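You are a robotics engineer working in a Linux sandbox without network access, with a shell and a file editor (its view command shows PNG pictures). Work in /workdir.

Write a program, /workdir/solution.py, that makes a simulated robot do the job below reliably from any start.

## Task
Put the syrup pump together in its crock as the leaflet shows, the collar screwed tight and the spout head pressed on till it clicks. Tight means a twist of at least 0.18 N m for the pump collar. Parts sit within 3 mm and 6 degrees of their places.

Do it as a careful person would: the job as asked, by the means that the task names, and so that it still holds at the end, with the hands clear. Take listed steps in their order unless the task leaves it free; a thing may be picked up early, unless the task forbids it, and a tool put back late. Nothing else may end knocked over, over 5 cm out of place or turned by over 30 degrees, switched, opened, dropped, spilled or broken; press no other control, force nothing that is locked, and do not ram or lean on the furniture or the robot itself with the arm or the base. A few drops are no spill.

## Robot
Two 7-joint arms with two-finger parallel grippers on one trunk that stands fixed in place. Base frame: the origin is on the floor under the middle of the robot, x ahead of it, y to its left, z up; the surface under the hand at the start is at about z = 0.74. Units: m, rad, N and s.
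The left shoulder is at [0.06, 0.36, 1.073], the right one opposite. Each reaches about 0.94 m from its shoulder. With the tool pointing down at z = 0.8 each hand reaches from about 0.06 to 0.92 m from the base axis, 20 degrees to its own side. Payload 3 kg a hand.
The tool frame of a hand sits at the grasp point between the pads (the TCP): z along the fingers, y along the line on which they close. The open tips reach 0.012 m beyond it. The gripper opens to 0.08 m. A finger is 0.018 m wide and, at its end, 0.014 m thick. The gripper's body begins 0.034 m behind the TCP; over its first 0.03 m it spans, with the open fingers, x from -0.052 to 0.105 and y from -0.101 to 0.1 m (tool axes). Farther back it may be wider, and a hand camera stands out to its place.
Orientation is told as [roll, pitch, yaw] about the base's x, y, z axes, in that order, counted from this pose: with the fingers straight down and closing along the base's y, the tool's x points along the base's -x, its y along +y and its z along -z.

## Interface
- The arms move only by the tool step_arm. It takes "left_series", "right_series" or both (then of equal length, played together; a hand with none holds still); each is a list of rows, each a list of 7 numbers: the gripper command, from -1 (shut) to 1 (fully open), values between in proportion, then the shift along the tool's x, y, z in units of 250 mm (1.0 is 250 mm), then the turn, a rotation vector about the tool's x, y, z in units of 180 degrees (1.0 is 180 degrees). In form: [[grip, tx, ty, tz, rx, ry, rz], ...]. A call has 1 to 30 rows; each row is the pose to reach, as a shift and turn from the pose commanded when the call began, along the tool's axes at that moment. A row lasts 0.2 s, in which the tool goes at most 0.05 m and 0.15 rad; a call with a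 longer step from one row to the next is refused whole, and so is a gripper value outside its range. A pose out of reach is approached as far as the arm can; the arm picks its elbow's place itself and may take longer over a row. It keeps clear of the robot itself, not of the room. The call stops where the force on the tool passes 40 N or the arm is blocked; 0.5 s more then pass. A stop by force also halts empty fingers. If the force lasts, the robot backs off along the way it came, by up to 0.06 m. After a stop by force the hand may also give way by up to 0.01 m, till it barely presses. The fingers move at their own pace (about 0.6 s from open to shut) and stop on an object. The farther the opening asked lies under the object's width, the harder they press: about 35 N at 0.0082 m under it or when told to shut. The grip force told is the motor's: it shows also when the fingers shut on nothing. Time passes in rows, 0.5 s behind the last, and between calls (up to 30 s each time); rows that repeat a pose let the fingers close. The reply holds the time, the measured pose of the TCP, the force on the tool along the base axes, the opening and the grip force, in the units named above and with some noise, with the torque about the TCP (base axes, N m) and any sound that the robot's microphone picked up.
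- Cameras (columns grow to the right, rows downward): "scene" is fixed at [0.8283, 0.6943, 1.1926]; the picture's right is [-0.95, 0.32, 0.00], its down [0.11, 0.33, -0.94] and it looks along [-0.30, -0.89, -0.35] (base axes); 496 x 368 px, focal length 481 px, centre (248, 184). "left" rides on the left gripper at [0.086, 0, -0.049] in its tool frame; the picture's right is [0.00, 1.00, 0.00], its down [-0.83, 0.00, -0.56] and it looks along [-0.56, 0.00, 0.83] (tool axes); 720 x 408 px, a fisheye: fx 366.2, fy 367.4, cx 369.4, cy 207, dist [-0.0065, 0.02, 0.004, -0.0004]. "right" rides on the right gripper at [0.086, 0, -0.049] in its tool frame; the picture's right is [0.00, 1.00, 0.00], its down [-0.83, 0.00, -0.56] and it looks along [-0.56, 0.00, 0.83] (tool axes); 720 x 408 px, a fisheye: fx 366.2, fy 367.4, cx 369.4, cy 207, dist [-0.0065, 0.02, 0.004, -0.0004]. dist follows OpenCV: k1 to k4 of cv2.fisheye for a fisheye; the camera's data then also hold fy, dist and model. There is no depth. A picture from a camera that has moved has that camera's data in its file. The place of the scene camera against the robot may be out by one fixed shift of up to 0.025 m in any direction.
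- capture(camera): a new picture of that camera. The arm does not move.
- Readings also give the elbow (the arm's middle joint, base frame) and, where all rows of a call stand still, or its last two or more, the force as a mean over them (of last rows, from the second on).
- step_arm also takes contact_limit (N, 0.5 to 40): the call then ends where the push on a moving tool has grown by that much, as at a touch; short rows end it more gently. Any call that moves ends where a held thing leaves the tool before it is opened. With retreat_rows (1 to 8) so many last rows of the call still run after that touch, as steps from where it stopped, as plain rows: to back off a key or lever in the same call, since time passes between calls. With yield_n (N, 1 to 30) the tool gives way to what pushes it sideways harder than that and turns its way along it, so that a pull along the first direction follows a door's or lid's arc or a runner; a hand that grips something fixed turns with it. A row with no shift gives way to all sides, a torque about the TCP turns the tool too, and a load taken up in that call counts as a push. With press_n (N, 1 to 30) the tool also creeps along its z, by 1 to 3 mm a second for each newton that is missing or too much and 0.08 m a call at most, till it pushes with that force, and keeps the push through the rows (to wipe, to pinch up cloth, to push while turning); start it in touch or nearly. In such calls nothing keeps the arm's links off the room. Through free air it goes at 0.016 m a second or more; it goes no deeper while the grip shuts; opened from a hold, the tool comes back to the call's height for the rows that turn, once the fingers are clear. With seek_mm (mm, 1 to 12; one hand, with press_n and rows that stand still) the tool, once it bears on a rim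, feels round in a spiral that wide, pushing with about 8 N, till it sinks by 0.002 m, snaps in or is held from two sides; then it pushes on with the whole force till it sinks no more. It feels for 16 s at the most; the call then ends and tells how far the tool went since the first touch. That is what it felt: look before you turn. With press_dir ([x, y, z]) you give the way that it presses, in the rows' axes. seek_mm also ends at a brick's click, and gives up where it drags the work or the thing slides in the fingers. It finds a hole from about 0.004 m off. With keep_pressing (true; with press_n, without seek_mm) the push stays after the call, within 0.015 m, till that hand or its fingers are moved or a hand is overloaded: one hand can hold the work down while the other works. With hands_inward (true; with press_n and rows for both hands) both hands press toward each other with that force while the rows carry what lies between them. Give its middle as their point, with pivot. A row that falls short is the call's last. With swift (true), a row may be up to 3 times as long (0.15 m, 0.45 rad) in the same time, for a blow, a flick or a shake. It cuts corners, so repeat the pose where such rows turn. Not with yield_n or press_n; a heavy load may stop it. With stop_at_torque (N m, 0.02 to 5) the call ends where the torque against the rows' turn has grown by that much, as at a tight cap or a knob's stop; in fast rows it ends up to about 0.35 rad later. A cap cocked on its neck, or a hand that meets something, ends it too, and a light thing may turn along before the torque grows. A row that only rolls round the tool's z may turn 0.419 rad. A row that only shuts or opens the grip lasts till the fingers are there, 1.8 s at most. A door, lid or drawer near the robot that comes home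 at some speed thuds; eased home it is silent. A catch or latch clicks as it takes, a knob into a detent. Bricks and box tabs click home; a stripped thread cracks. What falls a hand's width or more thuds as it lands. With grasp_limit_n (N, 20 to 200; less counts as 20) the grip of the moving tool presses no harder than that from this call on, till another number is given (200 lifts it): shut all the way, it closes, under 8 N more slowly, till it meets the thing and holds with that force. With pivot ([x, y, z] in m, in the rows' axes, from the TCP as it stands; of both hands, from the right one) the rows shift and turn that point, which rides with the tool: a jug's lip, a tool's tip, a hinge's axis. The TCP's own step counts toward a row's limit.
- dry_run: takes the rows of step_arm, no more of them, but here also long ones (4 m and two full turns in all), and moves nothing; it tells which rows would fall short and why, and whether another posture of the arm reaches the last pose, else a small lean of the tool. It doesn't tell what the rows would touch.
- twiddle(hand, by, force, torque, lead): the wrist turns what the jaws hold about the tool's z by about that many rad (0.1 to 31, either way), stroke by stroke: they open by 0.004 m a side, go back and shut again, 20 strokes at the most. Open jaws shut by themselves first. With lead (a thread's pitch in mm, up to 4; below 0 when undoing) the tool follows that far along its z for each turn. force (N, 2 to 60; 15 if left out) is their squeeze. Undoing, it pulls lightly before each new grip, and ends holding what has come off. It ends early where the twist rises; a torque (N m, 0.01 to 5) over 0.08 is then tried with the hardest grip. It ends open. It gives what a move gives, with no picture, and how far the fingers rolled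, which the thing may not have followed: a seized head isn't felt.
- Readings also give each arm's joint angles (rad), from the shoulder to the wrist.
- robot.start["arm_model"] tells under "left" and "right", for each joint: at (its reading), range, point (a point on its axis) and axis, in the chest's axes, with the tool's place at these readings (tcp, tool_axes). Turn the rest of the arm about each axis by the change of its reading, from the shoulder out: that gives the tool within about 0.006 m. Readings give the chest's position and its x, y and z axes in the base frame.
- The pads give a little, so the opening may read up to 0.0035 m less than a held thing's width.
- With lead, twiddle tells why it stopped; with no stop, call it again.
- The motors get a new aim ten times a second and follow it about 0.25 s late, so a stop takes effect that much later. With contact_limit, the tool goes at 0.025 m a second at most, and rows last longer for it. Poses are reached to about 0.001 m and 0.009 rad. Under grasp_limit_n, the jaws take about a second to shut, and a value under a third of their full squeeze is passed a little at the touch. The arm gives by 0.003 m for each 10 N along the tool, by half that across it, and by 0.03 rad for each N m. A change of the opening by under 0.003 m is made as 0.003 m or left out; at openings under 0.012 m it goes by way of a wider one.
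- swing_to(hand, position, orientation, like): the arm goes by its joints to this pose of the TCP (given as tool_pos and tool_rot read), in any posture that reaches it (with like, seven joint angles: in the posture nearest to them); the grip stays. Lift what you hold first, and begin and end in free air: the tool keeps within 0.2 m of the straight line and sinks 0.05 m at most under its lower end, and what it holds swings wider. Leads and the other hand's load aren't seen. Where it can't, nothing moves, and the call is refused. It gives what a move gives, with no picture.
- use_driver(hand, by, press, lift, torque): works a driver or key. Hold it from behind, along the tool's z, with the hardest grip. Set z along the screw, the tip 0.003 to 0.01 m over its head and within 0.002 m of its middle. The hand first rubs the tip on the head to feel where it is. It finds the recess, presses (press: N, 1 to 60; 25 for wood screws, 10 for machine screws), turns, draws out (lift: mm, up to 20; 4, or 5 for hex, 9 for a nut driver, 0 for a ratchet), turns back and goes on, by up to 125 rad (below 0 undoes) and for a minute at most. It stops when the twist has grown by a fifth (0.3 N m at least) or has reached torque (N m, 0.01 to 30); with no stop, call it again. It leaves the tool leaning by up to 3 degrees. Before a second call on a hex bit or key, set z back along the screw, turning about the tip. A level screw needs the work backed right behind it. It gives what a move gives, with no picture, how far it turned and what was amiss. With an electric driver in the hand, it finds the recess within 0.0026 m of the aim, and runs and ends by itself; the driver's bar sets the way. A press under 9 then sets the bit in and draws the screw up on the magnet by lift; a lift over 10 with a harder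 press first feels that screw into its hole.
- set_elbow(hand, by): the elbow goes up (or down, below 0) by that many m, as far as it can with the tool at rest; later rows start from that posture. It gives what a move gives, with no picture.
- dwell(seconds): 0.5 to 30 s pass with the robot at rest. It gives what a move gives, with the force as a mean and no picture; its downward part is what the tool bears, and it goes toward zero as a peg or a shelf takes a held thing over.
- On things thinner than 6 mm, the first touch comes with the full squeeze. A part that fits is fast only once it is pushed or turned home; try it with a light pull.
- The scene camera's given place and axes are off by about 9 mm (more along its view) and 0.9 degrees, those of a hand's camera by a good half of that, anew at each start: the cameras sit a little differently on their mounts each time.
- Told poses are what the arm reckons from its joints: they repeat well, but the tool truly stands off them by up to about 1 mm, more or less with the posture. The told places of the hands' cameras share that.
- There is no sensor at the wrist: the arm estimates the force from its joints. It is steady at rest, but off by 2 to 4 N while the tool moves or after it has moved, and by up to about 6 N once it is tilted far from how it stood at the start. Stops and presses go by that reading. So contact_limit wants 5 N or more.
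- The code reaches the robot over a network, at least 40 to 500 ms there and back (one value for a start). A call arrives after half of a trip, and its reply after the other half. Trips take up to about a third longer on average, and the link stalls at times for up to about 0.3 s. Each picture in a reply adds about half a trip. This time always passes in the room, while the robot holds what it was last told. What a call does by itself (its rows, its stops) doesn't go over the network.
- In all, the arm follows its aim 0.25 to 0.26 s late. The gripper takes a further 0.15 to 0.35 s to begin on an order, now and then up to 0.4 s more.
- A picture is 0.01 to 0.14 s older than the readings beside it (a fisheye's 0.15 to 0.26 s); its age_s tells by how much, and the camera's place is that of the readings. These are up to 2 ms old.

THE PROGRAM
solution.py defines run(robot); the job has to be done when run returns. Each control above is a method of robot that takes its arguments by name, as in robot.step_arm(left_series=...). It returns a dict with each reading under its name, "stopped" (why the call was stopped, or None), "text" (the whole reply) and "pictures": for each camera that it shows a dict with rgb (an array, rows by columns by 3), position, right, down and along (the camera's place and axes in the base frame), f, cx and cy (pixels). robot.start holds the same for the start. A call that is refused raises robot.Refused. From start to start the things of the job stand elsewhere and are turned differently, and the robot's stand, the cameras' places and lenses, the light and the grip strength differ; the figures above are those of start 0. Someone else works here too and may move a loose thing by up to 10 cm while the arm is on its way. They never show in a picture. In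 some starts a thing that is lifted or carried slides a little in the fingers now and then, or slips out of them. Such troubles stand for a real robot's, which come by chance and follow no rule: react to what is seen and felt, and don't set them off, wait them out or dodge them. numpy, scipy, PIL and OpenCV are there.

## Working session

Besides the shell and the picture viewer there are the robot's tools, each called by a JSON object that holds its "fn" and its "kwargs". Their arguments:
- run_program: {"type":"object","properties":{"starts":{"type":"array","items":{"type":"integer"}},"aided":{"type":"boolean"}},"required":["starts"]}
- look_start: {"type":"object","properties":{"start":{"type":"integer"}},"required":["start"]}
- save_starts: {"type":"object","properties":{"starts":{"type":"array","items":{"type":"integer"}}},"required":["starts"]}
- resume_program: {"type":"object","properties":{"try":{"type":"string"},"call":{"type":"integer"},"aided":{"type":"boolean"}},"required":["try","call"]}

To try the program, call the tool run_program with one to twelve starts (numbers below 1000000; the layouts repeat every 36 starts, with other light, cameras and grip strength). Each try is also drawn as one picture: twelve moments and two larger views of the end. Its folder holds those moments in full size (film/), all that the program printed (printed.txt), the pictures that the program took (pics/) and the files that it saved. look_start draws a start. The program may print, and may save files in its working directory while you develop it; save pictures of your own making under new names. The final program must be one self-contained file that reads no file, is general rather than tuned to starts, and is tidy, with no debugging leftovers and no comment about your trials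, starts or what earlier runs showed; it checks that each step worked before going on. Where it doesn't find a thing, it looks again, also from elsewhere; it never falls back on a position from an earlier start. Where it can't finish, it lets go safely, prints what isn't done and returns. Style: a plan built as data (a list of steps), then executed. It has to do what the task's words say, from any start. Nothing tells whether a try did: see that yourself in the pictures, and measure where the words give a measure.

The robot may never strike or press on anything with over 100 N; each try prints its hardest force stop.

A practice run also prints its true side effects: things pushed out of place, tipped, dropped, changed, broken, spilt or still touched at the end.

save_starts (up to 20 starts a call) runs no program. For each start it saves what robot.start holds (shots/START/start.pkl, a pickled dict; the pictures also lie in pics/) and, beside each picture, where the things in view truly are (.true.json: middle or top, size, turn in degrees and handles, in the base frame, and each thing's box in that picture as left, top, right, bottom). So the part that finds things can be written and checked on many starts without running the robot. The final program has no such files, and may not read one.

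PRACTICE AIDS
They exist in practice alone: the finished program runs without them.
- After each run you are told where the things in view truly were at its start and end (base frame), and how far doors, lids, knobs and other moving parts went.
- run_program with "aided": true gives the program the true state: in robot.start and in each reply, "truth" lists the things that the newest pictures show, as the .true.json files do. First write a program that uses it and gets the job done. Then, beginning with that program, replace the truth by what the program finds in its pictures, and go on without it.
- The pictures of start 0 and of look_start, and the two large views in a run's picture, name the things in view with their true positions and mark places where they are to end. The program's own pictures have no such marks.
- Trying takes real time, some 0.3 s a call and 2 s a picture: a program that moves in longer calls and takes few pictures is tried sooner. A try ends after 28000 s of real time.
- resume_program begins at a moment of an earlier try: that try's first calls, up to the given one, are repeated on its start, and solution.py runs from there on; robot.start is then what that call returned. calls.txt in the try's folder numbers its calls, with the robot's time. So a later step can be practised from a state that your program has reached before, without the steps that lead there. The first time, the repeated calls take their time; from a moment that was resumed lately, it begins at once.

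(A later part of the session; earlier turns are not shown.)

```bash
cd /workdir; cat src/60_plan.py src/65_grasp.py src/70_scene.py
```

```text
# ---------------------------------------------------------------- the plan


@dataclass(frozen=True)
class Step:
    """How one part is fitted. Heights and widths are in m."""
    kind: Kind
    finish: str  # "set down", "centre", "push home", "drop in", "screw tight", "click on" or "lay aside"
    tips: float  # the fingertips' height over the part's foot
    gape: float  # the jaws' opening around the part
    widths: tuple  # the least and the most that they are open when they hold it
    seat: float = 0.0  # the part's foot over the crock's, when it is home
    short: float = 0.001  # how far over its seat the part is when the hand has lowered it
    guide: Kind = CROCK  # the thing on whose axis it goes
    squeeze: float = 40.0  # in N
    push: float = TOUCH  # in N, the most with which it is lowered


PLAN = [
    Step(SEAL, "centre", tips=0.0006, gape=0.058, widths=(0.014, 0.024), seat=0.135, short=0.0024, squeeze=20.0),
    Step(BARREL, "push home", tips=0.1035, gape=0.066, widths=(0.041, 0.047), seat=0.0335, short=0.0015, push=15.0),
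    Step(BALL, "drop in", tips=0.0025, gape=0.032, widths=(0.011, 0.018), seat=0.055, short=0.091, guide=BARREL),
    Step(SPRING, "drop in", tips=0.038, gape=0.042, widths=(0.02, 0.026), seat=0.06, short=0.05, guide=BARREL),
    Step(PLUNGER, "set down", tips=0.046, gape=0.036, widths=(0.009, 0.014), seat=0.11, guide=BARREL),
    Step(COLLAR, "screw tight", tips=0.0175, gape=0.076, widths=(0.05, 0.057), seat=0.1274, short=0.009),
    Step(RING, "set down", tips=0.003, gape=0.044, widths=(0.022, 0.028), seat=0.151, short=0.0),
    Step(SPOUT, "click on", tips=0.0105, gape=0.056, widths=(0.03, 0.038), seat=0.177, short=0.0087),
]

# The seal may tip as it comes off its post, so it is first laid flat on the table. Where it lies aslant, its wall is taken.
ACROSS = Step(SEAL, "lay aside", tips=0.0006, gape=0.058, widths=(0.003, 0.024), squeeze=20.0)
BY_WALL = Step(SEAL, "lay aside", tips=0.0006, gape=0.02, widths=(0.002, 0.01), squeeze=20.0)

# Where the crock or the block leaves the hand no room at a part, it is slid this far aside, once at the most.
SLIDE = 0.037
SLIDE_BLOCK = Step(BLOCK, "lay aside", tips=0.032, gape=0.08, widths=(0.055, 0.064))
SLIDE_BY_NECK = Step(CROCK, "lay aside", tips=0.125, gape=0.076, widths=(0.042, 0.05))
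SLIDE_BY_COLLAR = Step(CROCK, "lay aside", tips=0.1455, gape=0.076, widths=(0.05, 0.057))
# ---------------------------------------------------------------- choosing a grasp

SPINS = np.array([frame_of(turn=angle * UP) for angle in np.arange(48) * np.pi / 24])
EITHER_WAY = np.array([0, np.pi])
HOVER = 0.09


@dataclass
class Ways:
    """The ways to move a part: from any of its starts, with any of the grips, to any of the ends."""
    step: Step
    starts: np.ndarray  # frames of the part that all look alike
    grips: np.ndarray  # tool frames in the part's frame
    ends: np.ndarray
    costs: object = 0.0  # of the grips


def leans(step):
    return np.array([-0.2, -0.1, 0.0]) if step.kind is SEAL else np.arange(-9, 12) * 0.1


def grips(step, spins=(0.0,)):
    """Tool frames in the part's frame, for each spin about its axis and each lean about the jaws' line."""
    return np.array([hand_frame((step.tips + 0.012 * np.cos(lean) + 0.009 * abs(np.sin(lean))) * UP, spin, lean)
                     for spin in spins for lean in leans(step)])


def alike(step, body):
    return body.frame[None] if step.kind is SPOUT else body.frame @ SPINS


def ways_upright(step, body, ends):
    """The ways to stand a part up that stands or lies on its side."""
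    if body.tilt > TOPPLED:
        level = body.frame @ grips(step, bearing(body.frame[2]) + EITHER_WAY)
        level, lifts = level[level[:, 2, 2] < -0.4], np.arange(0, 0.011, 0.002)
        held = np.vstack([inv(body.frame) @ raised(level, lift) for lift in lifts])
        return Ways(step, body.frame[None], held, ends, np.repeat(150 * lifts, len(level)))
    if step.kind is SPOUT:  # its tube shows best when it points to the camera
        spins = np.add.outer(EITHER_WAY, np.linspace(-0.65, 0.65, 11)).ravel()
        costs = np.repeat(np.sin(spins) ** 2 + 0.3 * (np.cos(spins) > 0), len(leans(step)))
        return Ways(step, body.frame[None], grips(step, spins), ends, costs)
    return Ways(step, body.frame @ SPINS, grips(step), ends)


def ways_from_above(step, body, points, directions, ends, costs):
    """The ways to move a part without tipping it; the jaws close on one of the points, across its level direction."""
    frames = np.vstack([frame_of(point) @ grips(step, bearing(direction) + EITHER_WAY) for point, direction in zip(points, directions)])
    return Ways(step, body.frame[None], inv(body.frame) @ frames, ends, np.repeat(costs + np.zeros(len(points)), len(frames) // len(points)))


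def at_spot(spot, *bodies, gap=0.001):
    return np.vstack([frame_of((*spot[:2], gap)) @ SPINS @ grounded(body).frame for body in bodies])


def ways_for_seal(step, seal, seat, spot):
    across = ways_upright(ACROSS, seal, at_spot(spot, seal.at(np.eye(4))))
    if on_post(seal):
        return [across]
    outward = circle(8) @ (seal.frame @ frame_of(turn=bearing(seal.frame[2]) * UP))[:3, :3].T
    walls = seal.middle + 0.0183 * outward - 0.00285 * UP
    low = seal.middle[2] < TABLE_Z + 0.01
    costs = 400 * (walls[:, 2].max() - walls[:, 2]) + 5 * low
    ways = [ways_from_above(BY_WALL, seal, walls, np.cross(seal.frame[:3, 2], outward), at_spot(spot, seal), costs)]
    if seal.tilt < TOPPLED and norm(seal.foot - seat[:3, 3]) > 0.025:
        ways.append(replace(across, costs=3.0))
    if low and seal.tilt < 0.02:
        ways.append(ways_upright(step, seal, raised(seat, step.short) @ SPINS))
    return ways


def ways_to_fit(step, body, seat, spot):
    """The ways to bring a part to its seat or, if it can't go there as it is, to lay it down better at the spot."""
    kind, aside = step.kind, replace(step, finish="lay aside")
    if kind is SEAL:
        return ways_for_seal(step, body, seat, spot)
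    if body.tilt > UPSIDE_DOWN:
        lying = [fallen(kind, fall) for fall in kind.falls if fall[1] < 180]
        spins = np.add.outer([-bearing(pose.frame[2]) for pose in lying], EITHER_WAY).ravel()
        held = frame_of(0.012 * UP, (np.pi, 0, 0)) @ grips(replace(step, tips=0.0), spins)
        ways = [Ways(aside, alike(step, body), held, at_spot(spot, *lying, gap=0.002))]
    elif body.tilt > TOPPLED and kind is SPOUT:
        ways = [ways_upright(replace(aside, tips=-0.004), body, at_spot(spot, body.at(np.eye(4)), gap=0.0055))]
    else:
        ways = [ways_upright(step, body, alike(step, body.at(raised(seat, step.short))))]
    if body.tilt > TOPPLED:
        as_it_lies = replace(aside, tips=max(-0.007, TABLE_Z + 0.0015 - body.middle[2]), widths=(0.008, step.widths[1]))
        ways.append(ways_from_above(as_it_lies, body, [body.middle], [body.frame[:3, 0 if kind is SPOUT else 2]], at_spot(spot, body), 7.0))
    return ways


class Approaches:
    """A table of tool frames that an arm might come down to, and how awkward each is."""

    def __init__(self, arm, step, frames, obstacles):
        self.frames, self.opening = frames, step.gape
        flat, shape = frames.reshape(-1, 4, 4), frames.shape[:2]
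        angles, slack = arm.chain.solve(flat)
        slack = np.minimum(slack, arm.chain.solve(raised(flat, HOVER), angles)[1] + 0.05)
        lean = np.arccos(np.clip(-flat[:, 2, 2], -1, 1))
        strain = 2 * ramp(slack, 0.5, 0.15) ** 2 + 0.5 * norm(flat[:, :2, 3] - arm.shoulder[:2], axis=1) + 0.2 * np.abs(angles[:, 4])
        strain += (lean + lean ** 2) * {SEAL: 6.0, COLLAR: 1.2, SPOUT: 1.2}.get(step.kind, 0.4)
        possible = (slack > 0.15) & (headroom(flat, hand_boxes(step.gape)) > 0.0005) & arm.clear_of_other(flat[:, :3, 3])
        self.strain = np.where(possible, strain, np.inf).reshape(shape)
        self.angles, self.forearms = angles.reshape(*shape, 7), arm.chain.forearm(angles).reshape(*shape, -1, 3)
        self.obstacles = [points[norm(points[:, :2] - flat[0, :2, 3], axis=1) < 0.4] for points in obstacles]

    def crowding(self, index):
        return crowding(self.frames[index], self.forearms[index], self.opening, *self.obstacles)


def cheapest(costs, extra):
    """The index with the least sum of its cost and extra(index), which is slow to work out; and that sum."""
    best, least = None, np.inf
    for index in zip(*np.unravel_index(np.argsort(costs, axis=None), costs.shape)):
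        if costs[index] >= least:
            break
        total = costs[index] + extra(index)
        if total < least:
            best, least = index, total
    return best, least


@dataclass
class Grasp:
    cost: float
    crowding: float  # of the hand where it takes the part
    step: Step
    arm: Arm
    start: np.ndarray  # the part's frame before and after the move
    end: np.ndarray
    held: np.ndarray  # the part's frame in the tool frame
    taking_posture: np.ndarray
    putting_posture: np.ndarray


def best_grasp(arm, ways, obstacles, failed):
    """The arm's least awkward way to move the part, unlike the tool frames that failed; None if it has none."""
    step = ways.step
    surface = Body(step.kind.solids, np.eye(4)).surface()
    clear = np.array([hand_gaps(grip, step.gape, surface).min() > 0.002 for grip in ways.grips], bool)
    take, put = (Approaches(arm, step, frames[:, None] @ ways.grips, obstacles) for frames in (ways.starts, ways.ends))
    costs = take.strain + np.where(clear, ways.costs, np.inf)
    for frame in failed:
        costs = costs + 4 * ramp(norm((take.frames - frame) * [1, 1, 1, 20], axis=(2, 3)), 0.8, 0.2)

    @lru_cache(None)
    def best_put(grip):
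        return cheapest(put.strain[:, grip], lambda end: put.crowding((*end, grip)))

    least = put.strain.min(0)
    taking, cost = cheapest(costs + least, lambda index: take.crowding(index) + best_put(index[1])[1] - least[index[1]])
    if taking is None:
        return None
    (start, grip), (end,) = taking, best_put(taking[1])[0]
    return Grasp(cost, take.crowding(taking), step, arm, ways.starts[start], ways.ends[end], inv(ways.grips[grip]),
                 take.angles[taking], put.angles[end, grip])
# ---------------------------------------------------------------- keeping track of the table

# Where the hands look from: x, y and pitch. A sweep counts from the crock, with y toward the arm's own side.
FIRST_LOOKS = [(0.56, 0.2, 0.5), (0.56, -0.2, 0.5), (0.4, -0.4, 0.4), (0.4, 0.4, 0.4), (0.4, 0.05, 0.2), (0.7, 0.05, 0.3)]
SWEEP = [(-0.22, 0.22, 0.4), (-0.06, 0.22, 0.45), (0.1, 0.22, 0.1), (0.1, 0.04, 0.1), (-0.06, 0.04, 0.45), (-0.22, 0.04, 0.4)]
WIDE_SWEEP = [(-0.3, 0.12, 0.55), (-0.3, 0.4, 0.5), (-0.1, 0.45, 0.3), (0.15, 0.4, 0.1), (0.25, 0.15, 0.0), (0.0, 0.12, 0.3)]


class Scene:
    """Looks through the hands' cameras, and keeps what they have shown."""

    def __init__(self, link):
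        self.link = link
        self.arms = Arm(link, "left"), Arm(link, "right")
        self.crock = Body(CROCK.solids, np.eye(4))  # with the parts fitted so far; its x axis points to the label
        self.fitted = {CROCK: np.eye(4)}  # their frames in the crock's, by kind
        self.loose = {}  # the parts that wait, by kind
        self.stands = {}
        self.clutter = self.on_table = np.zeros((0, 3))

    def others(self, kind):
        return [body for other, body in {CROCK: self.crock, **self.loose}.items() if other is not kind]

    def solid_points(self, kind=None):
        bodies = self.others(kind) + [body for stand, body in self.stands.items() if stand is not kind]
        return np.vstack([body.surface() for body in bodies])

    def obstacles(self, kind=None):
        """The solid points and the clutter that a hand has to avoid when it fetches this kind."""
        return columns(self.solid_points(kind)), columns(self.clutter)

    def supposing(self, kind, body):
        """The scene as it would be with the crock or a stand in another place."""
        scene = copy(self)
        scene.crock, scene.stands = (body, self.stands) if kind is CROCK else (self.crock, {**self.stands, kind: body})
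        return scene

    def seat(self, step):
        return self.crock.frame @ frame_of((*self.fitted[step.guide][:2, 3], step.seat))

    def join(self, kind, body):
        """Adds a fitted part to the crock. Its top shows best, so it is taken to reach straight down from there."""
        self.fitted[kind] = frame_of(carry(inv(self.crock.frame), body.top) - norm(body.top - body.foot) * UP)
        self.crock = self.crock.joined(body.at(self.crock.frame @ self.fitted[kind]))

    def take_off(self, kind):
        """Undoes the last join."""
        del self.fitted[kind]
        self.crock = Body(self.crock.solids[:-len(kind.solids)], self.crock.frame)

    def free_spot(self, kind):
        """A point on the table, amid the things, with room for the hand and not far from this part."""
        points = np.vstack(self.obstacles(kind))
        spots = Patch(self.crock.foot, 0.3, 0.01).points.reshape(-1, 3)
        spots = spots[Delaunay(self.on_table[:, :2]).find_simplex(spots[:, :2]) >= 0]
        room = [cKDTree(points[points[:, 2] > TABLE_Z + height, :2]).query(spots[:, :2])[0] - wanted
                for height, wanted in ((0, 0.075), (0.035, 0.125))]
        way = norm(spots - self.loose[kind].foot, axis=1) + norm(spots - self.crock.foot, axis=1) + 10 * ramp(spots[:, 0], 0.65, 1.65)
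        return spots[(np.minimum(room, 0).sum(0) - 0.05 * way).argmax()]

    def choose(self, options, obstacles, failed=()):
        """The least awkward grasp of either arm, among a list of ways."""
        grasps = [best_grasp(arm, ways, obstacles, failed) for ways in options for arm in self.arms]
        return min(filter(None, grasps), key=lambda grasp: grasp.cost, default=None)

    def grasp_for(self, step, failed):
        options = ways_to_fit(step, self.loose[step.kind], self.seat(step), self.free_spot(step.kind))
        return self.choose(options, self.obstacles(step.kind), failed)

    def ways_to_make_room(self, kind):
        """The short slides of the crock or the block that end in the clear, each with the scene that it would leave."""
        body = {CROCK: self.crock, **self.stands}[kind]
        step = SLIDE_BLOCK if kind is BLOCK else replace(SLIDE_BY_COLLAR if COLLAR in self.fitted else SLIDE_BY_NECK,
                                                         kind=replace(CROCK, solids=body.solids))
        directions = [body.frame[:3, 0]] if kind is BLOCK else circle(12)[:6]
        around = cKDTree(np.vstack(self.obstacles(kind))[:, :2])
        for shift in SLIDE * circle(8):
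            end = body.at(frame_of(shift) @ body.frame)
            if around.query(end.surface()[:, :2])[0].min() > 0.008:
                yield ways_from_above(step, body, [body.foot] * len(directions), directions, end.frame[None], 0.0), self.supposing(kind, end)

    def nearest_arm(self, point):
        return min(self.arms, key=lambda arm: norm(arm.shoulder - point))

    def swing(self, arm, frame, like=EASY_POSTURE):
        for other in self.arms:
            if other is not arm:
                other.park()
        arm.swing(frame, like)

    def carry_over(self, arm, load, goal, like):
        """Carries a load, given as points in the tool frame, to over the goal, as low as the things on the way allow."""
        obstacles = self.obstacles()
        things = cKDTree(np.vstack(obstacles))
        lowest = max(goal[2, 3], arm.frame[2, 3])
        for z in np.arange(lowest, max(lowest, TRAVEL_Z) + 0.03, 0.03):
            start, end = (raised(frame, z - frame[2, 3]) for frame in (arm.frame, goal))
            start, end = arm.nearest_in_reach(start, arm.read("joint angles"))[0], arm.nearest_in_reach(end, like)[0]
            frames, forearms = arm.arc(start, end, like)
            if (things.query(np.vstack([carry(frame, load) for frame in (start, *frames)]))[0].min() > 0.012
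                    and all(crowding(*row, 0.08, *obstacles, margin=0.015) < 1 for row in zip(frames[:-1], forearms))):
                break
        note("carry", z, goal[2, 3], len(frames))
        arm.follow(np.vstack([line(arm.frame, start, 0.035), frames]))

    def look(self, arm):
        self.link.call("dwell", seconds=0.5)
        return View(self.link.call("capture", camera=arm.side)["pictures"][arm.side], arm)

    def look_from(self, arm, frame):
        """A view from this tool frame, or from as near to it as there is reach and room."""
        frame, angles = arm.nearest_in_reach(frame)
        forearm, obstacles = arm.chain.forearm(angles[None])[0], self.obstacles()
        while frame[2, 3] < TRAVEL_Z and crowding(frame, forearm, 0.08, *obstacles, margin=0.005) > 1:
            frame, forearm = raised(frame, 0.01), forearm + 0.01 * UP
        frame = arm.nearest_in_reach(frame)[0]
        self.swing(arm, frame)
        stopped = frame[2, 3] < TRAVEL_Z - 0.005 and arm.move(frame)
        arm.check(stopped != FELL_SHORT and stopped)
        return self.look(arm)

    def look_round(self, point, turns):
        arm = self.nearest_arm(point)
        return [self.look_from(arm, hand_frame(point, arm.facing(point) + turn)) for turn in turns]

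    def look_into_crock(self):
        arm = self.nearest_arm(self.crock.foot)
        tipped = [hand_frame(np.zeros(3), arm.facing(self.crock.foot) + turn, 0.35) for turn in (0, 1, -1, 2, -2)]
        frames = np.array([frame_of(self.crock.foot + 0.31 * UP - carry(frame, LENS)) @ frame for frame in tipped])
        return self.look_from(arm, frames[np.minimum(arm.chain.solve(frames)[1], 0.36).argmax()])

    def sweep(self, arm, places=SWEEP):
        x, y, _ = self.crock.foot
        return [self.look_from(arm, hand_frame((max(x + ahead, 0.3), y + aside * arm.outward, TRAVEL_Z - 0.02), pitch=pitch))
                for ahead, aside, pitch in places]

    def find_crock(self):
        views = []
        for x, y, pitch in FIRST_LOOKS:
            views.append(self.look_from(self.arms[y < 0], hand_frame((x, y, TRAVEL_Z), pitch=pitch)))
            for rating, body in search(views, CROCK, Patch((0.6, 0), 0.55, 0.004))[:1] if len(views) > 1 else []:
                note("first look", rating, body.foot)
                if rating > 0.3:
                    self.crock = self.crock.at(frame_of(body.foot - self.crock.foot) @ self.crock.frame)
                    return
        raise Trouble("the crock is not to be seen")

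    def track_crock(self, views, within, others=()):
        crock = settle(views, CROCK, self.crock, within, others)
        match = outline_match(views, crock, others)
        note("crock", match, (crock.foot - self.crock.foot) * 1e3, truth=(CROCK, crock))
        if match < 0.3:
            raise Trouble("the crock is not where it was")
        self.crock = crock

    def read_label(self):
        """Looks at the crock from its label's side, and measures where the label faces."""
        front = self.crock.frame[:3, 0]
        spot = self.crock.foot + 0.13 * front + 0.32 * UP
        arm = min(self.arms, key=lambda arm: (not arm.clear_of_other(spot), abs(wrap(bearing(-front) - arm.facing(spot)))))
        views = [self.look_from(arm, hand_frame(spot, bearing(-front)))]
        self.track_crock(views, 0.008)
        angle, clear = label_bearing(views, self.crock)
        self.crock = self.crock.at(frame_of(self.crock.foot, angle * UP))
        note("label", np.degrees(angle), clear, truth=(CROCK, self.crock))
        if clear < 0.3:
            raise Trouble("the crock's label is not to be seen")

    def calibrate(self, arm):
        """Works out how the arm's camera sits, from views of the crock all round; returns the views."""
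        views, (x, y, _) = self.sweep(arm), self.crock.foot
        for z, turn in ((1.07, -1.9), (1.07, 0), (1.07, 1.9), (0.93, 1.9), (0.93, 0), (0.93, -1.9)):
            views.append(self.look_from(arm, hand_frame((x, y, z), arm.facing(self.crock.foot) + turn)))

        def arrange(numbers):
            arm.mount = frame_of(numbers[2:5], numbers[5:])
            return self.crock.moved((*numbers[:2], 0))

        crock, share = fit_edges(views, arrange, np.repeat([0.0033, 0.0013, 0.0027], (2, 3, 3)), (24, 16, 10, 6, 4, 2, 2))
        note("calibrated", arm.side, share, crock.foot)
        if share < 0.45:
            raise Trouble(f"the {arm.side} camera's views of the crock don't agree")
        self.crock = crock
        return views

    def survey(self, kinds, views):
        """Finds the crock, those of these kinds that stand upright, and whatever else is on the table."""
        self.track_crock(best_views(views, self.crock, ()), 0.012)
        self.crock = self.crock.at(frame_of(self.crock.foot, label_bearing(views, self.crock)[0] * UP))
        self.loose = {}
        for kind in kinds:
            for rating, body in search(views, kind, Patch(self.crock.foot, 0.46, 0.002), (self.crock,))[:1]:
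                note("found", kind.name, rating, body.foot, truth=(kind, body))
                if rating > 0.3:
                    self.loose[kind] = body
        bodies = self.others(None)
        self.on_table = np.vstack([self.on_table, *(body.surface() for body in bodies)])
        points = standing_points([view.without(bodies) for view in views], Patch(self.crock.foot, 0.48, 0.0025))
        for stand, body in stands_among(points, self.crock.foot, self.loose.get(SEAL)).items():
            if stand not in self.stands or norm(body.foot - self.stands[stand].foot) > 0.025:  # the first survey is the most exact
                self.stands[stand] = body
        self.clutter = np.vstack([self.clutter[self.clutter[:, 2] > TABLE_Z + 0.12], clutter_among(points, self.solid_points())])

    def examine(self, kind, point):
        """Looks for a part from close by, however it may lie, and notes it if it is near this point."""
        self.loose.pop(kind, None)
        views, others = self.look_round(np.append(point[:2], max(TABLE_Z + 0.15, point[2] + 0.1)), (2.2, 0.75, -0.75, -2.2)), self.others(kind)
        bodies = [body for _, body in search(views, kind, Patch(point, 0.08, 0.002), others, or_fallen=True)[:4]]
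        if kind is SEAL:
            bodies = [fit_seal(views, body, others) for body in bodies[:2]]
        rating, body = max(((likeness(views, kind, body, others), body) for body in bodies), key=lambda entry: entry[0], default=(0, None))
        note("examined", kind.name, rating, *([body.middle, np.degrees(body.tilt)] if body else []), truth=(kind, None))
        if rating > 0.42:
            self.loose[kind] = body
            self.clutter = self.clutter[cKDTree(body.surface()[:, :2]).query(self.clutter[:, :2])[0] > 0.012]
        return kind in self.loose

    def track_down(self, kind, views):
        """Searches the views for a part that may have fallen, and examines the likeliest places."""
        self.loose.pop(kind, None)
        places = []
        for rating, body in search(views, kind, Patch(self.crock.foot, 0.55, 0.002), self.others(kind), or_fallen=True):
            if rating > 0.12 and len(places) < 4 and all(norm(body.middle - place) > 0.05 for place in places):
                places.append(body.middle)
                note("candidate", kind.name, rating, body.middle, np.degrees(body.tilt), truth=(kind, None))
        return any(self.examine(kind, place) for place in places)

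    def confirm(self, arm, kind):
        """Looks at a waiting part from the hand that is over it, and returns its frame."""
        views, others = [self.look(arm)], self.others(kind)
        body = settle(views, kind, self.loose[kind], 0.005, others)
        match = outline_match(views, body, others)
        note("confirm", kind.name, match, body.foot, truth=(kind, body))
        if match < 0.28:
            raise Trouble(f"the {kind.name} is not where it was")
        self.loose[kind] = body
        return body.frame

    def on_seat(self, step):
        """Looks the part's seat over, and returns the part as it sits there, or None."""
        kind, part = step.kind, Body(step.kind.solids, self.seat(step))
        if step.finish == "drop in":
            view = self.look_into_crock()
            self.track_crock([view], 0.008)
            barrel = Body(BARREL.solids, self.crock.frame @ self.fitted[BARREL])
            part = part.at(self.seat(step))
            note("inside", kind.name, blue_patches(view, barrel), outline_match([view], part, (barrel,)), truth=(kind, part))
            return part if (blue_patches(view, barrel) > 1.15 if kind is BALL else outline_match([view], part, (barrel,)) > 0.18) else None
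        views = self.look_round(part.top + 0.055 * UP, (0.8, -0.8))
        self.track_crock(views, 0.008, (part,))
        part = part.at(raised(self.seat(step), 0.005))
        part = tipped_to_colour(views, part) if kind is SEAL else slide_to_edges(views, part, [UP], 0.008, (self.crock,))
        part = fit_pose(views, kind, part, (self.crock,), free=True)
        rating = likeness(views, kind, part, (self.crock,))
        if kind is BARREL:  # the bare neck has much the same outline as its flange
            rating *= colour_share(views, colourless, part.top + 0.0185 * circle(40)) > 0.6
        note("on seat", kind.name, rating, (part.top - part.at(self.seat(step)).top) * 1e3, np.degrees(difference(self.seat(step), part.frame)[1]), truth=(kind, part))
        return part if rating > 0.3 else None
```

```bash
cd /workdir; cat src/80_job.py
```

```text
# ---------------------------------------------------------------- the job

ATTEMPTS = 12
NUDGES = np.vstack([np.zeros(3), circle(6)[[0, 2, 4, 1, 3, 5]]])
TIGHT_TORQUE = 0.4  # well over the 0.18 N m asked for, as the arm feels a twist only roughly


def seen_in_hand(view, body):
    """The held body where the view shows it: it may have slid or tipped between the fingers."""
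    def fitted(guess):
        held = inv(view.hand) @ guess.frame
        spread = np.array([0.0002, 0.0001, 0.0001, 0.002, 0.003])
        return fit_edges([view], lambda n: body.at(view.hand @ frame_of(n[:3], (*n[3:], 0)) @ held), spread, (5, 3, 2, 2))

    near, near_share = fitted(body)
    far, far_share = fitted(slide_to_edges([view], body.moved(-0.012 * UP), [UP], 0.013))
    note("in hand", near_share, (near.foot - body.foot) * 1e3, np.degrees(difference(body.frame, near.frame)[1]), far_share, (far.foot - body.foot) * 1e3)
    return far if far_share > max(0.35, near_share + 0.1) else near


def sits_right(step, seat, part, above=0.0):
    """Whether the part is in its place, or on its axis and up to so far above it."""
    shift = part.top - part.at(seat).top
    askew = norm(difference(seat, part.frame)[1]) if step.kind is SPOUT else part.tilt
    return norm(shift - np.clip(shift[2], 0, above) * UP) < 0.0027 and askew < 0.09


class Job:
    def __init__(self, robot):
        self.link = Link(robot)
        self.scene = Scene(self.link)
        self.mishaps = Trouble, robot.Refused
        self.to_do = list(PLAN)
        self.calibrated = False
        self.carried = None  # the grasp on a part that may still be put back
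        self.failed = []  # the tool frames in which the present part couldn't be taken
        self.may_slide = [CROCK, BLOCK]

    def hover(self, grasp):
        """Brings the open hand over the place where it is to grip, and returns that place."""
        taking = grasp.start @ inv(grasp.held)
        self.scene.swing(grasp.arm, taking, grasp.taking_posture)
        grasp.arm.jaws(grasp.step.gape)
        grasp.arm.go(raised(taking, HOVER))
        return taking

    def slide(self, kind, grasp):
        """Grips a heavy thing, takes most of its weight, and slides it to the grasp's end."""
        arm, taking, end = grasp.arm, self.hover(grasp), grasp.end @ inv(grasp.held)
        if arm.feel(taking) > 0.003:
            raise Trouble(f"something is in the hand's way at the {kind.name}")
        arm.creep(taking)
        arm.jaws(0, 4, grasp_limit_n=grasp.step.squeeze)
        self.check_hold(grasp)
        self.may_slide.remove(kind)
        arm.follow(np.vstack([line(raised(taking, 0.004), raised(end, 0.004), 0.002), [end]]))
        arm.let_go(grasp.step.gape)

    def make_room(self, step, cost):
        """Slides the crock or the block aside if that makes the step's grasp cost less than this. Returns whether it did."""
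        scene, options = self.scene, []
        for kind in self.may_slide:
            for ways, after in scene.ways_to_make_room(kind) if kind is CROCK or kind in scene.stands else []:
                grasp = after.grasp_for(step, self.failed)
                slide = grasp and grasp.cost < cost and scene.choose([ways], scene.obstacles(kind))
                note("room", kind.name, ways.ends[0][:3, 3] - ways.starts[0][:3, 3], grasp and grasp.cost, slide and slide.cost)
                if slide and slide.crowding < GRAZING:
                    options.append((grasp.cost + 0.3 * slide.cost, kind, slide, after))
        if options:
            _, kind, slide, after = min(options, key=lambda option: option[0])
            self.slide(kind, slide)
            scene.crock, scene.stands, self.failed = after.crock, after.stands, []
        return bool(options)

    def take(self, grasp):
        scene, step, arm = self.scene, grasp.step, grasp.arm
        kind = step.kind
        scene.loose[kind] = scene.loose[kind].at(grasp.start)
        self.failed.append(self.hover(grasp))
        arm.feel(raised(scene.confirm(arm, kind) @ inv(grasp.held), 0.035))
        taking = scene.confirm(arm, kind) @ inv(grasp.held)
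        arm.creep(raised(taking, 0.035))
        if arm.feel(taking) > 0.003:
            raise Trouble(f"something is in the hand's way at the {kind.name}")
        arm.creep(taking)
        part = scene.loose.pop(kind)
        if kind is SEAL and on_post(part):
            self.ease_off_post(arm, taking)
        arm.jaws(0, 4, grasp_limit_n=step.squeeze)
        self.check_hold(grasp)
        if step.finish != "lay aside" and kind is not SEAL:
            was = part
            part = settle([scene.look(arm)], kind, part, 0.002)
            note("gripped", kind.name, (part.foot - was.foot) @ arm.frame[:3, :3] * 1e3, truth=(kind, part))
        grasp.start, grasp.held = part.frame, inv(arm.frame) @ part.frame
        self.carried = grasp
        self.failed.pop()

    def ease_off_post(self, arm, taking):
        """The seal is gripped only when it is squashed, which its post prevents. Jaws that stop half way ease it onto the post's top."""
        arm.jaws(0.031, 4, grasp_limit_n=ACROSS.squeeze)
        if arm.move(raised(taking, 0.0051), step=0.0003):
            arm.move(raised(taking, 0.0051), step=0.0003)

    def check_hold(self, grasp):
        grasp.arm.hold(3)
        note("holds", grasp.step.kind.name, grasp.arm.opening, truth=(grasp.step.kind, None))
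        if not grasp.step.widths[0] <= grasp.arm.opening <= grasp.step.widths[1]:
            raise Trouble(f"the fingers don't hold the {grasp.step.kind.name}")

    def release(self, grasp):
        """Lets go of the part. A seal that is held by its wall is wiped flat, or it might stay hanging on a finger."""
        arm, gape, self.carried = grasp.arm, grasp.step.gape, None
        if grasp.step.kind is SEAL and arm.opening < BY_WALL.widths[1]:
            arm.feel(raised(arm.frame, 0.0025 - headroom(arm.frame, hand_boxes(0))), 0.001, 8)
            gape, down = BY_WALL.gape, arm.frame
            arm.jaws(gape, 3)
            arm.visit([down @ frame_of((0, 0.015 * way, 0)) for way in (1, 1, 1, 0, -1, -1, -1, 0, 0)])
        arm.let_go(gape)

    def carry(self, grasp, goal, posture):
        """Carries the held part to over this frame of it."""
        load = Body(grasp.step.kind.solids, grasp.held).surface()
        grasp.arm.go(raised(grasp.arm.frame, 0.02), step=0.003)
        self.scene.carry_over(grasp.arm, load, goal @ inv(grasp.held), posture)

    def put_down(self, grasp, goal, posture):
        """Sets the held part down in this frame of it, and lets go."""
        arm, down = grasp.arm, goal @ inv(grasp.held)
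        if norm(arm.frame[:3, 3] - down[:3, 3]) > 0.025:
            self.carry(grasp, raised(goal, 0.06), posture)
            arm.go(raised(down, 0.04))
        arm.feel(down, 0.001)
        self.release(grasp)

    def aim(self, step, grasp, within):
        """Looks at the crock and the held part, and returns the tool frame that brings the part to its seat."""
        view = self.scene.look(grasp.arm)
        part = Body(step.kind.solids, view.hand @ grasp.held)
        if step.kind is not SEAL:  # which is squashed out of shape
            part = seen_in_hand(view, part)
            grasp.held = inv(view.hand) @ part.frame
        note("held", step.kind.name, truth=(step.kind, part))
        if len(self.scene.crock.outline(view, (part,))[0]) > 60:
            self.scene.track_crock([view], within, (part,))
        return frame_of(self.scene.seat(step)[:3, 3] - grasp.end[:3, 3]) @ grasp.end @ inv(grasp.held)

    def lower(self, step, grasp):
        """Brings the held part over its seat and lowers it in, feeling for the way where it catches."""
        scene, arm = self.scene, grasp.arm
        entry = scene.crock.surface()[:, 2].max() - scene.seat(step)[2, 3]
        self.carry(grasp, raised(grasp.end, entry + 0.025 - step.short), grasp.putting_posture)
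        self.check_hold(grasp)
        home = self.aim(step, grasp, 0.008)
        beyond = 0 if step.finish == "drop in" else 0.004
        for reach in (0.0013, 0.0026):
            arm.go(raised(home, entry + 0.02))
            home = self.aim(step, grasp, 0.004)
            for nudge in reach * NUDGES:
                goal = frame_of(nudge) @ home
                arm.creep(raised(goal, min(arm.frame[2, 3] - home[2, 3], entry) + 0.004))
                left = arm.feel(raised(goal, step.short - beyond), beyond + 0.0015, step.push) - beyond
                note("lowered", step.kind.name, left * 1e3, (arm.frame - home)[:2, 3] * 1e3, truth=(step.kind, None))
                self.check_hold(grasp)
                if left < 0.003:
                    self.carried = None
                    return
        raise Trouble(f"the {step.kind.name} doesn't go in")

    def click_on(self, arm):
        for force in (10, 20, 25, 30, 30):
            reply = arm.press(force, 10)
            note("press", force, arm.frame[:3, 3], reply.get("heard"))
            if reply.get("heard"):
                return
        raise Trouble("the spout head doesn't click")

    def place(self, step):
        """Brings the part from the table to its seat, by way of a free spot if it has to be set up first."""
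        scene, kind = self.scene, step.kind
        if kind is SPOUT:
            scene.read_label()
        for _ in range(4):
            if kind not in scene.loose:
                raise Trouble(f"the {kind.name} is not to be seen")
            grasp = scene.grasp_for(step, self.failed)
            if grasp and grasp.crowding > GRAZING and self.make_room(step, grasp.cost - 1):
                raise Trouble(f"room had to be made at the {kind.name}")
            if not grasp or grasp.crowding > HITTING:
                raise Trouble(f"the {kind.name} is out of reach")
            note("grasp", kind.name, grasp.step.finish, grasp.arm.side, grasp.cost, grasp.crowding, *[np.degrees(np.arccos(min(1, -(f @ inv(grasp.held))[2, 2]))) for f in (grasp.start, grasp.end)])
            self.take(grasp)
            if grasp.step.finish != "lay aside":
                self.lower(step, grasp)
                if step.finish == "click on":
                    self.click_on(grasp.arm)
                self.release(grasp)
                return
            self.put_down(grasp, grasp.end, grasp.putting_posture)
            scene.examine(kind, grasp.end[:3, 3])
        raise Trouble(f"the {kind.name} doesn't stay upright")

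    def reach_over(self, step, tips, width):
        """Brings an upright hand over the seated part. Returns its arm and the frame with the fingertips at this height on the part."""
        scene = self.scene
        arm = scene.nearest_arm(scene.crock.foot)

        def frame():
            return hand_frame(scene.seat(step)[:3, 3] + (tips + 0.012) * UP, arm.facing(scene.crock.foot))

        view = scene.look_from(arm, raised(frame(), 0.035))
        scene.track_crock([view], 0.008, (Body(step.kind.solids, scene.seat(step)),))
        arm.jaws(width)
        arm.creep(raised(frame(), 0.02))
        return arm, frame()

    def centre(self, step):
        """Closes the jaws to the seal's width just over the neck's rim, from two sides in turn, which nudges it into its recess."""
        arm, rim = self.reach_over(step, 0.004, step.gape)
        for turn in (-np.pi / 4, np.pi / 4):
            around = rim @ frame_of(turn=turn * UP)
            arm.go(raised(around, 0.015))
            if arm.feel(around) < 0.003:
                arm.creep(around)
                arm.jaws(0.04, 3)
                arm.jaws(step.gape, 3)
            arm.go(raised(around, 0.02))

    def push_home(self, step):
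        arm, flange = self.reach_over(step, 0.112, 0.03)
        arm.feel(raised(flange, -0.004))
        arm.press(15)
        note("pushed", (arm.frame - flange)[2, 3] * 1e3, truth=(step.kind, None))
        arm.go(raised(flange, 0.04))

    def is_tight(self, arm):
        """Twists what is between the jaws slowly, while pressing the crock onto the table so that it doesn't turn along."""
        arm.jaws(0, 4, grasp_limit_n=200)
        for rows in (30, 20):
            arm.press(28)
            stroke = [(np.zeros(3), 0.02 * (row + 1) * UP) for row in range(rows)]
            stopped = arm.play(stroke, press_n=28, stop_at_torque=TIGHT_TORQUE)["stopped"]
            note("tight", stopped, arm.read("moment"), truth=(COLLAR, None))
            if "torque" not in (stopped or ""):
                return False
        return True

    def screw_tight(self, step, part):
        above = part.foot[2] - self.scene.seat(step)[2, 3]
        arm, grip = self.reach_over(step, above + step.tips, step.gape)
        if arm.feel(grip) > 0.003:
            raise Trouble("something is in the hand's way at the collar")
        for _ in range(18):
            arm.creep(grip)
            reply = self.link.call("twiddle", hand=arm.side, by=3.0, force=30, torque=0.08, lead=3)
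            note("twiddle", reply["fingers rolled"], reply["stopped"], arm.frame[:3, 3], truth=(COLLAR, None))
            sunk = 0.003 * reply["fingers rolled"] / (2 * np.pi)
            grip, above = raised(grip, -np.clip(above, 0, sunk)), above - sunk
            if reply["stopped"]:
                if self.is_tight(arm):
                    arm.let_go(step.gape)
                    return
                arm.move(raised(arm.frame, 0.001))
                arm.jaws(step.gape, 3)
        raise Trouble("the collar doesn't get tight")

    def fit(self, step, part):
        """Does a step of the plan; part is given if it is on its seat already."""
        scene = self.scene
        if not part:
            self.place(step)
        if step.finish == "centre":
            self.centre(step)
        if step.finish == "push home":
            self.push_home(step)
        if step.finish == "screw tight":
            part = part or scene.on_seat(step)
            if not part or not sits_right(step, scene.seat(step), part, step.short + 0.001):
                raise Trouble("the collar doesn't sit on the neck")
            self.screw_tight(step, part)
        part = scene.on_seat(step)
        if not part or not sits_right(step, scene.seat(step), part):
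            raise Trouble(f"the {step.kind.name} is not in its place")
        if step.finish != "drop in":
            scene.join(step.kind, part)

    def free_hands(self):
        """Sets down what a hand still holds, and takes the hands away."""
        grasp, self.carried = self.carried, None
        try:
            if grasp:
                grasp.arm.hold(3)
            if grasp and grasp.arm.opening > 0.002:
                aside = grasp.step.finish == "lay aside"
                self.put_down(grasp, *((grasp.end, grasp.putting_posture) if aside else (grasp.start, grasp.taking_posture)))
        except self.mishaps as mishap:
            print(f"Setting down failed: {mishap}.")
        for arm in sorted(self.scene.arms, key=lambda arm: (arm.frame[2, 3] > TRAVEL_Z - 0.03, -abs(arm.frame[1, 3]))):
            if arm.frame[2, 3] < TRAVEL_Z - 0.03:
                arm.let_go(arm.opening + (0.016 if arm.grip == -1 else 0))
            arm.park()

    def first_look(self):
        scene = self.scene
        scene.find_crock()
        scene.survey([step.kind for step in PLAN], [view for arm in scene.arms[::-1] for view in scene.calibrate(arm)])
        self.calibrated = True

    def locate(self, step, views):
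        """Returns the step's part if it is on its seat; if it is found elsewhere, it waits as loose."""
        scene = self.scene
        part = scene.on_seat(step)
        if part and sits_right(step, scene.seat(step), part, step.short + 0.001 if step.finish in ("push home", "screw tight") else 0):
            scene.loose.pop(step.kind, None)
            return part
        if part:
            scene.loose[step.kind] = part
        elif not scene.track_down(step.kind, views):
            scene.track_down(step.kind, [view for arm in scene.arms for view in scene.sweep(arm, WIDE_SWEEP)])
        return None

    def look_again(self):
        """Finds everything anew after a mishap, which may have undone the step before. Returns the next part if it is on its seat."""
        scene, step, done = self.scene, self.to_do[0], PLAN[:-len(self.to_do)]
        scene.find_crock()
        views = [view for arm in scene.arms[::-1] for view in scene.sweep(arm)]
        scene.survey([step.kind for step in self.to_do], views)
        part = self.locate(step, views)
        if done and done[-1].finish != "drop in" and step.kind in scene.loose and scene.loose[step.kind].foot[2] < TABLE_Z + 0.03:
            scene.take_off(done[-1].kind)
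            before = self.locate(done[-1], views)
            if before:
                scene.join(done[-1].kind, before)
            else:
                self.to_do.insert(0, done[-1])
        return part

    def work(self):
        for _ in range(ATTEMPTS):
            try:
                self.free_hands()
                part = self.look_again() if self.calibrated else self.first_look()
                while self.to_do:
                    self.fit(self.to_do[0], part)
                    self.to_do, self.failed, part = self.to_do[1:], [], None
                break
            except self.mishaps as mishap:
                note("TROUBLE", mishap, truth=(self.to_do[0].kind, None))
        self.free_hands()


def run(robot):
    job = Job(robot)
    try:
        job.work()
    except job.mishaps as mishap:
        print(f"Stopped: {mishap}.")
    if job.to_do:
        print(f"Not done: {', '.join(step.kind.name for step in job.to_do)}.")
    else:
        print("The pump is put together, the collar is tight and the spout head has clicked.")
```

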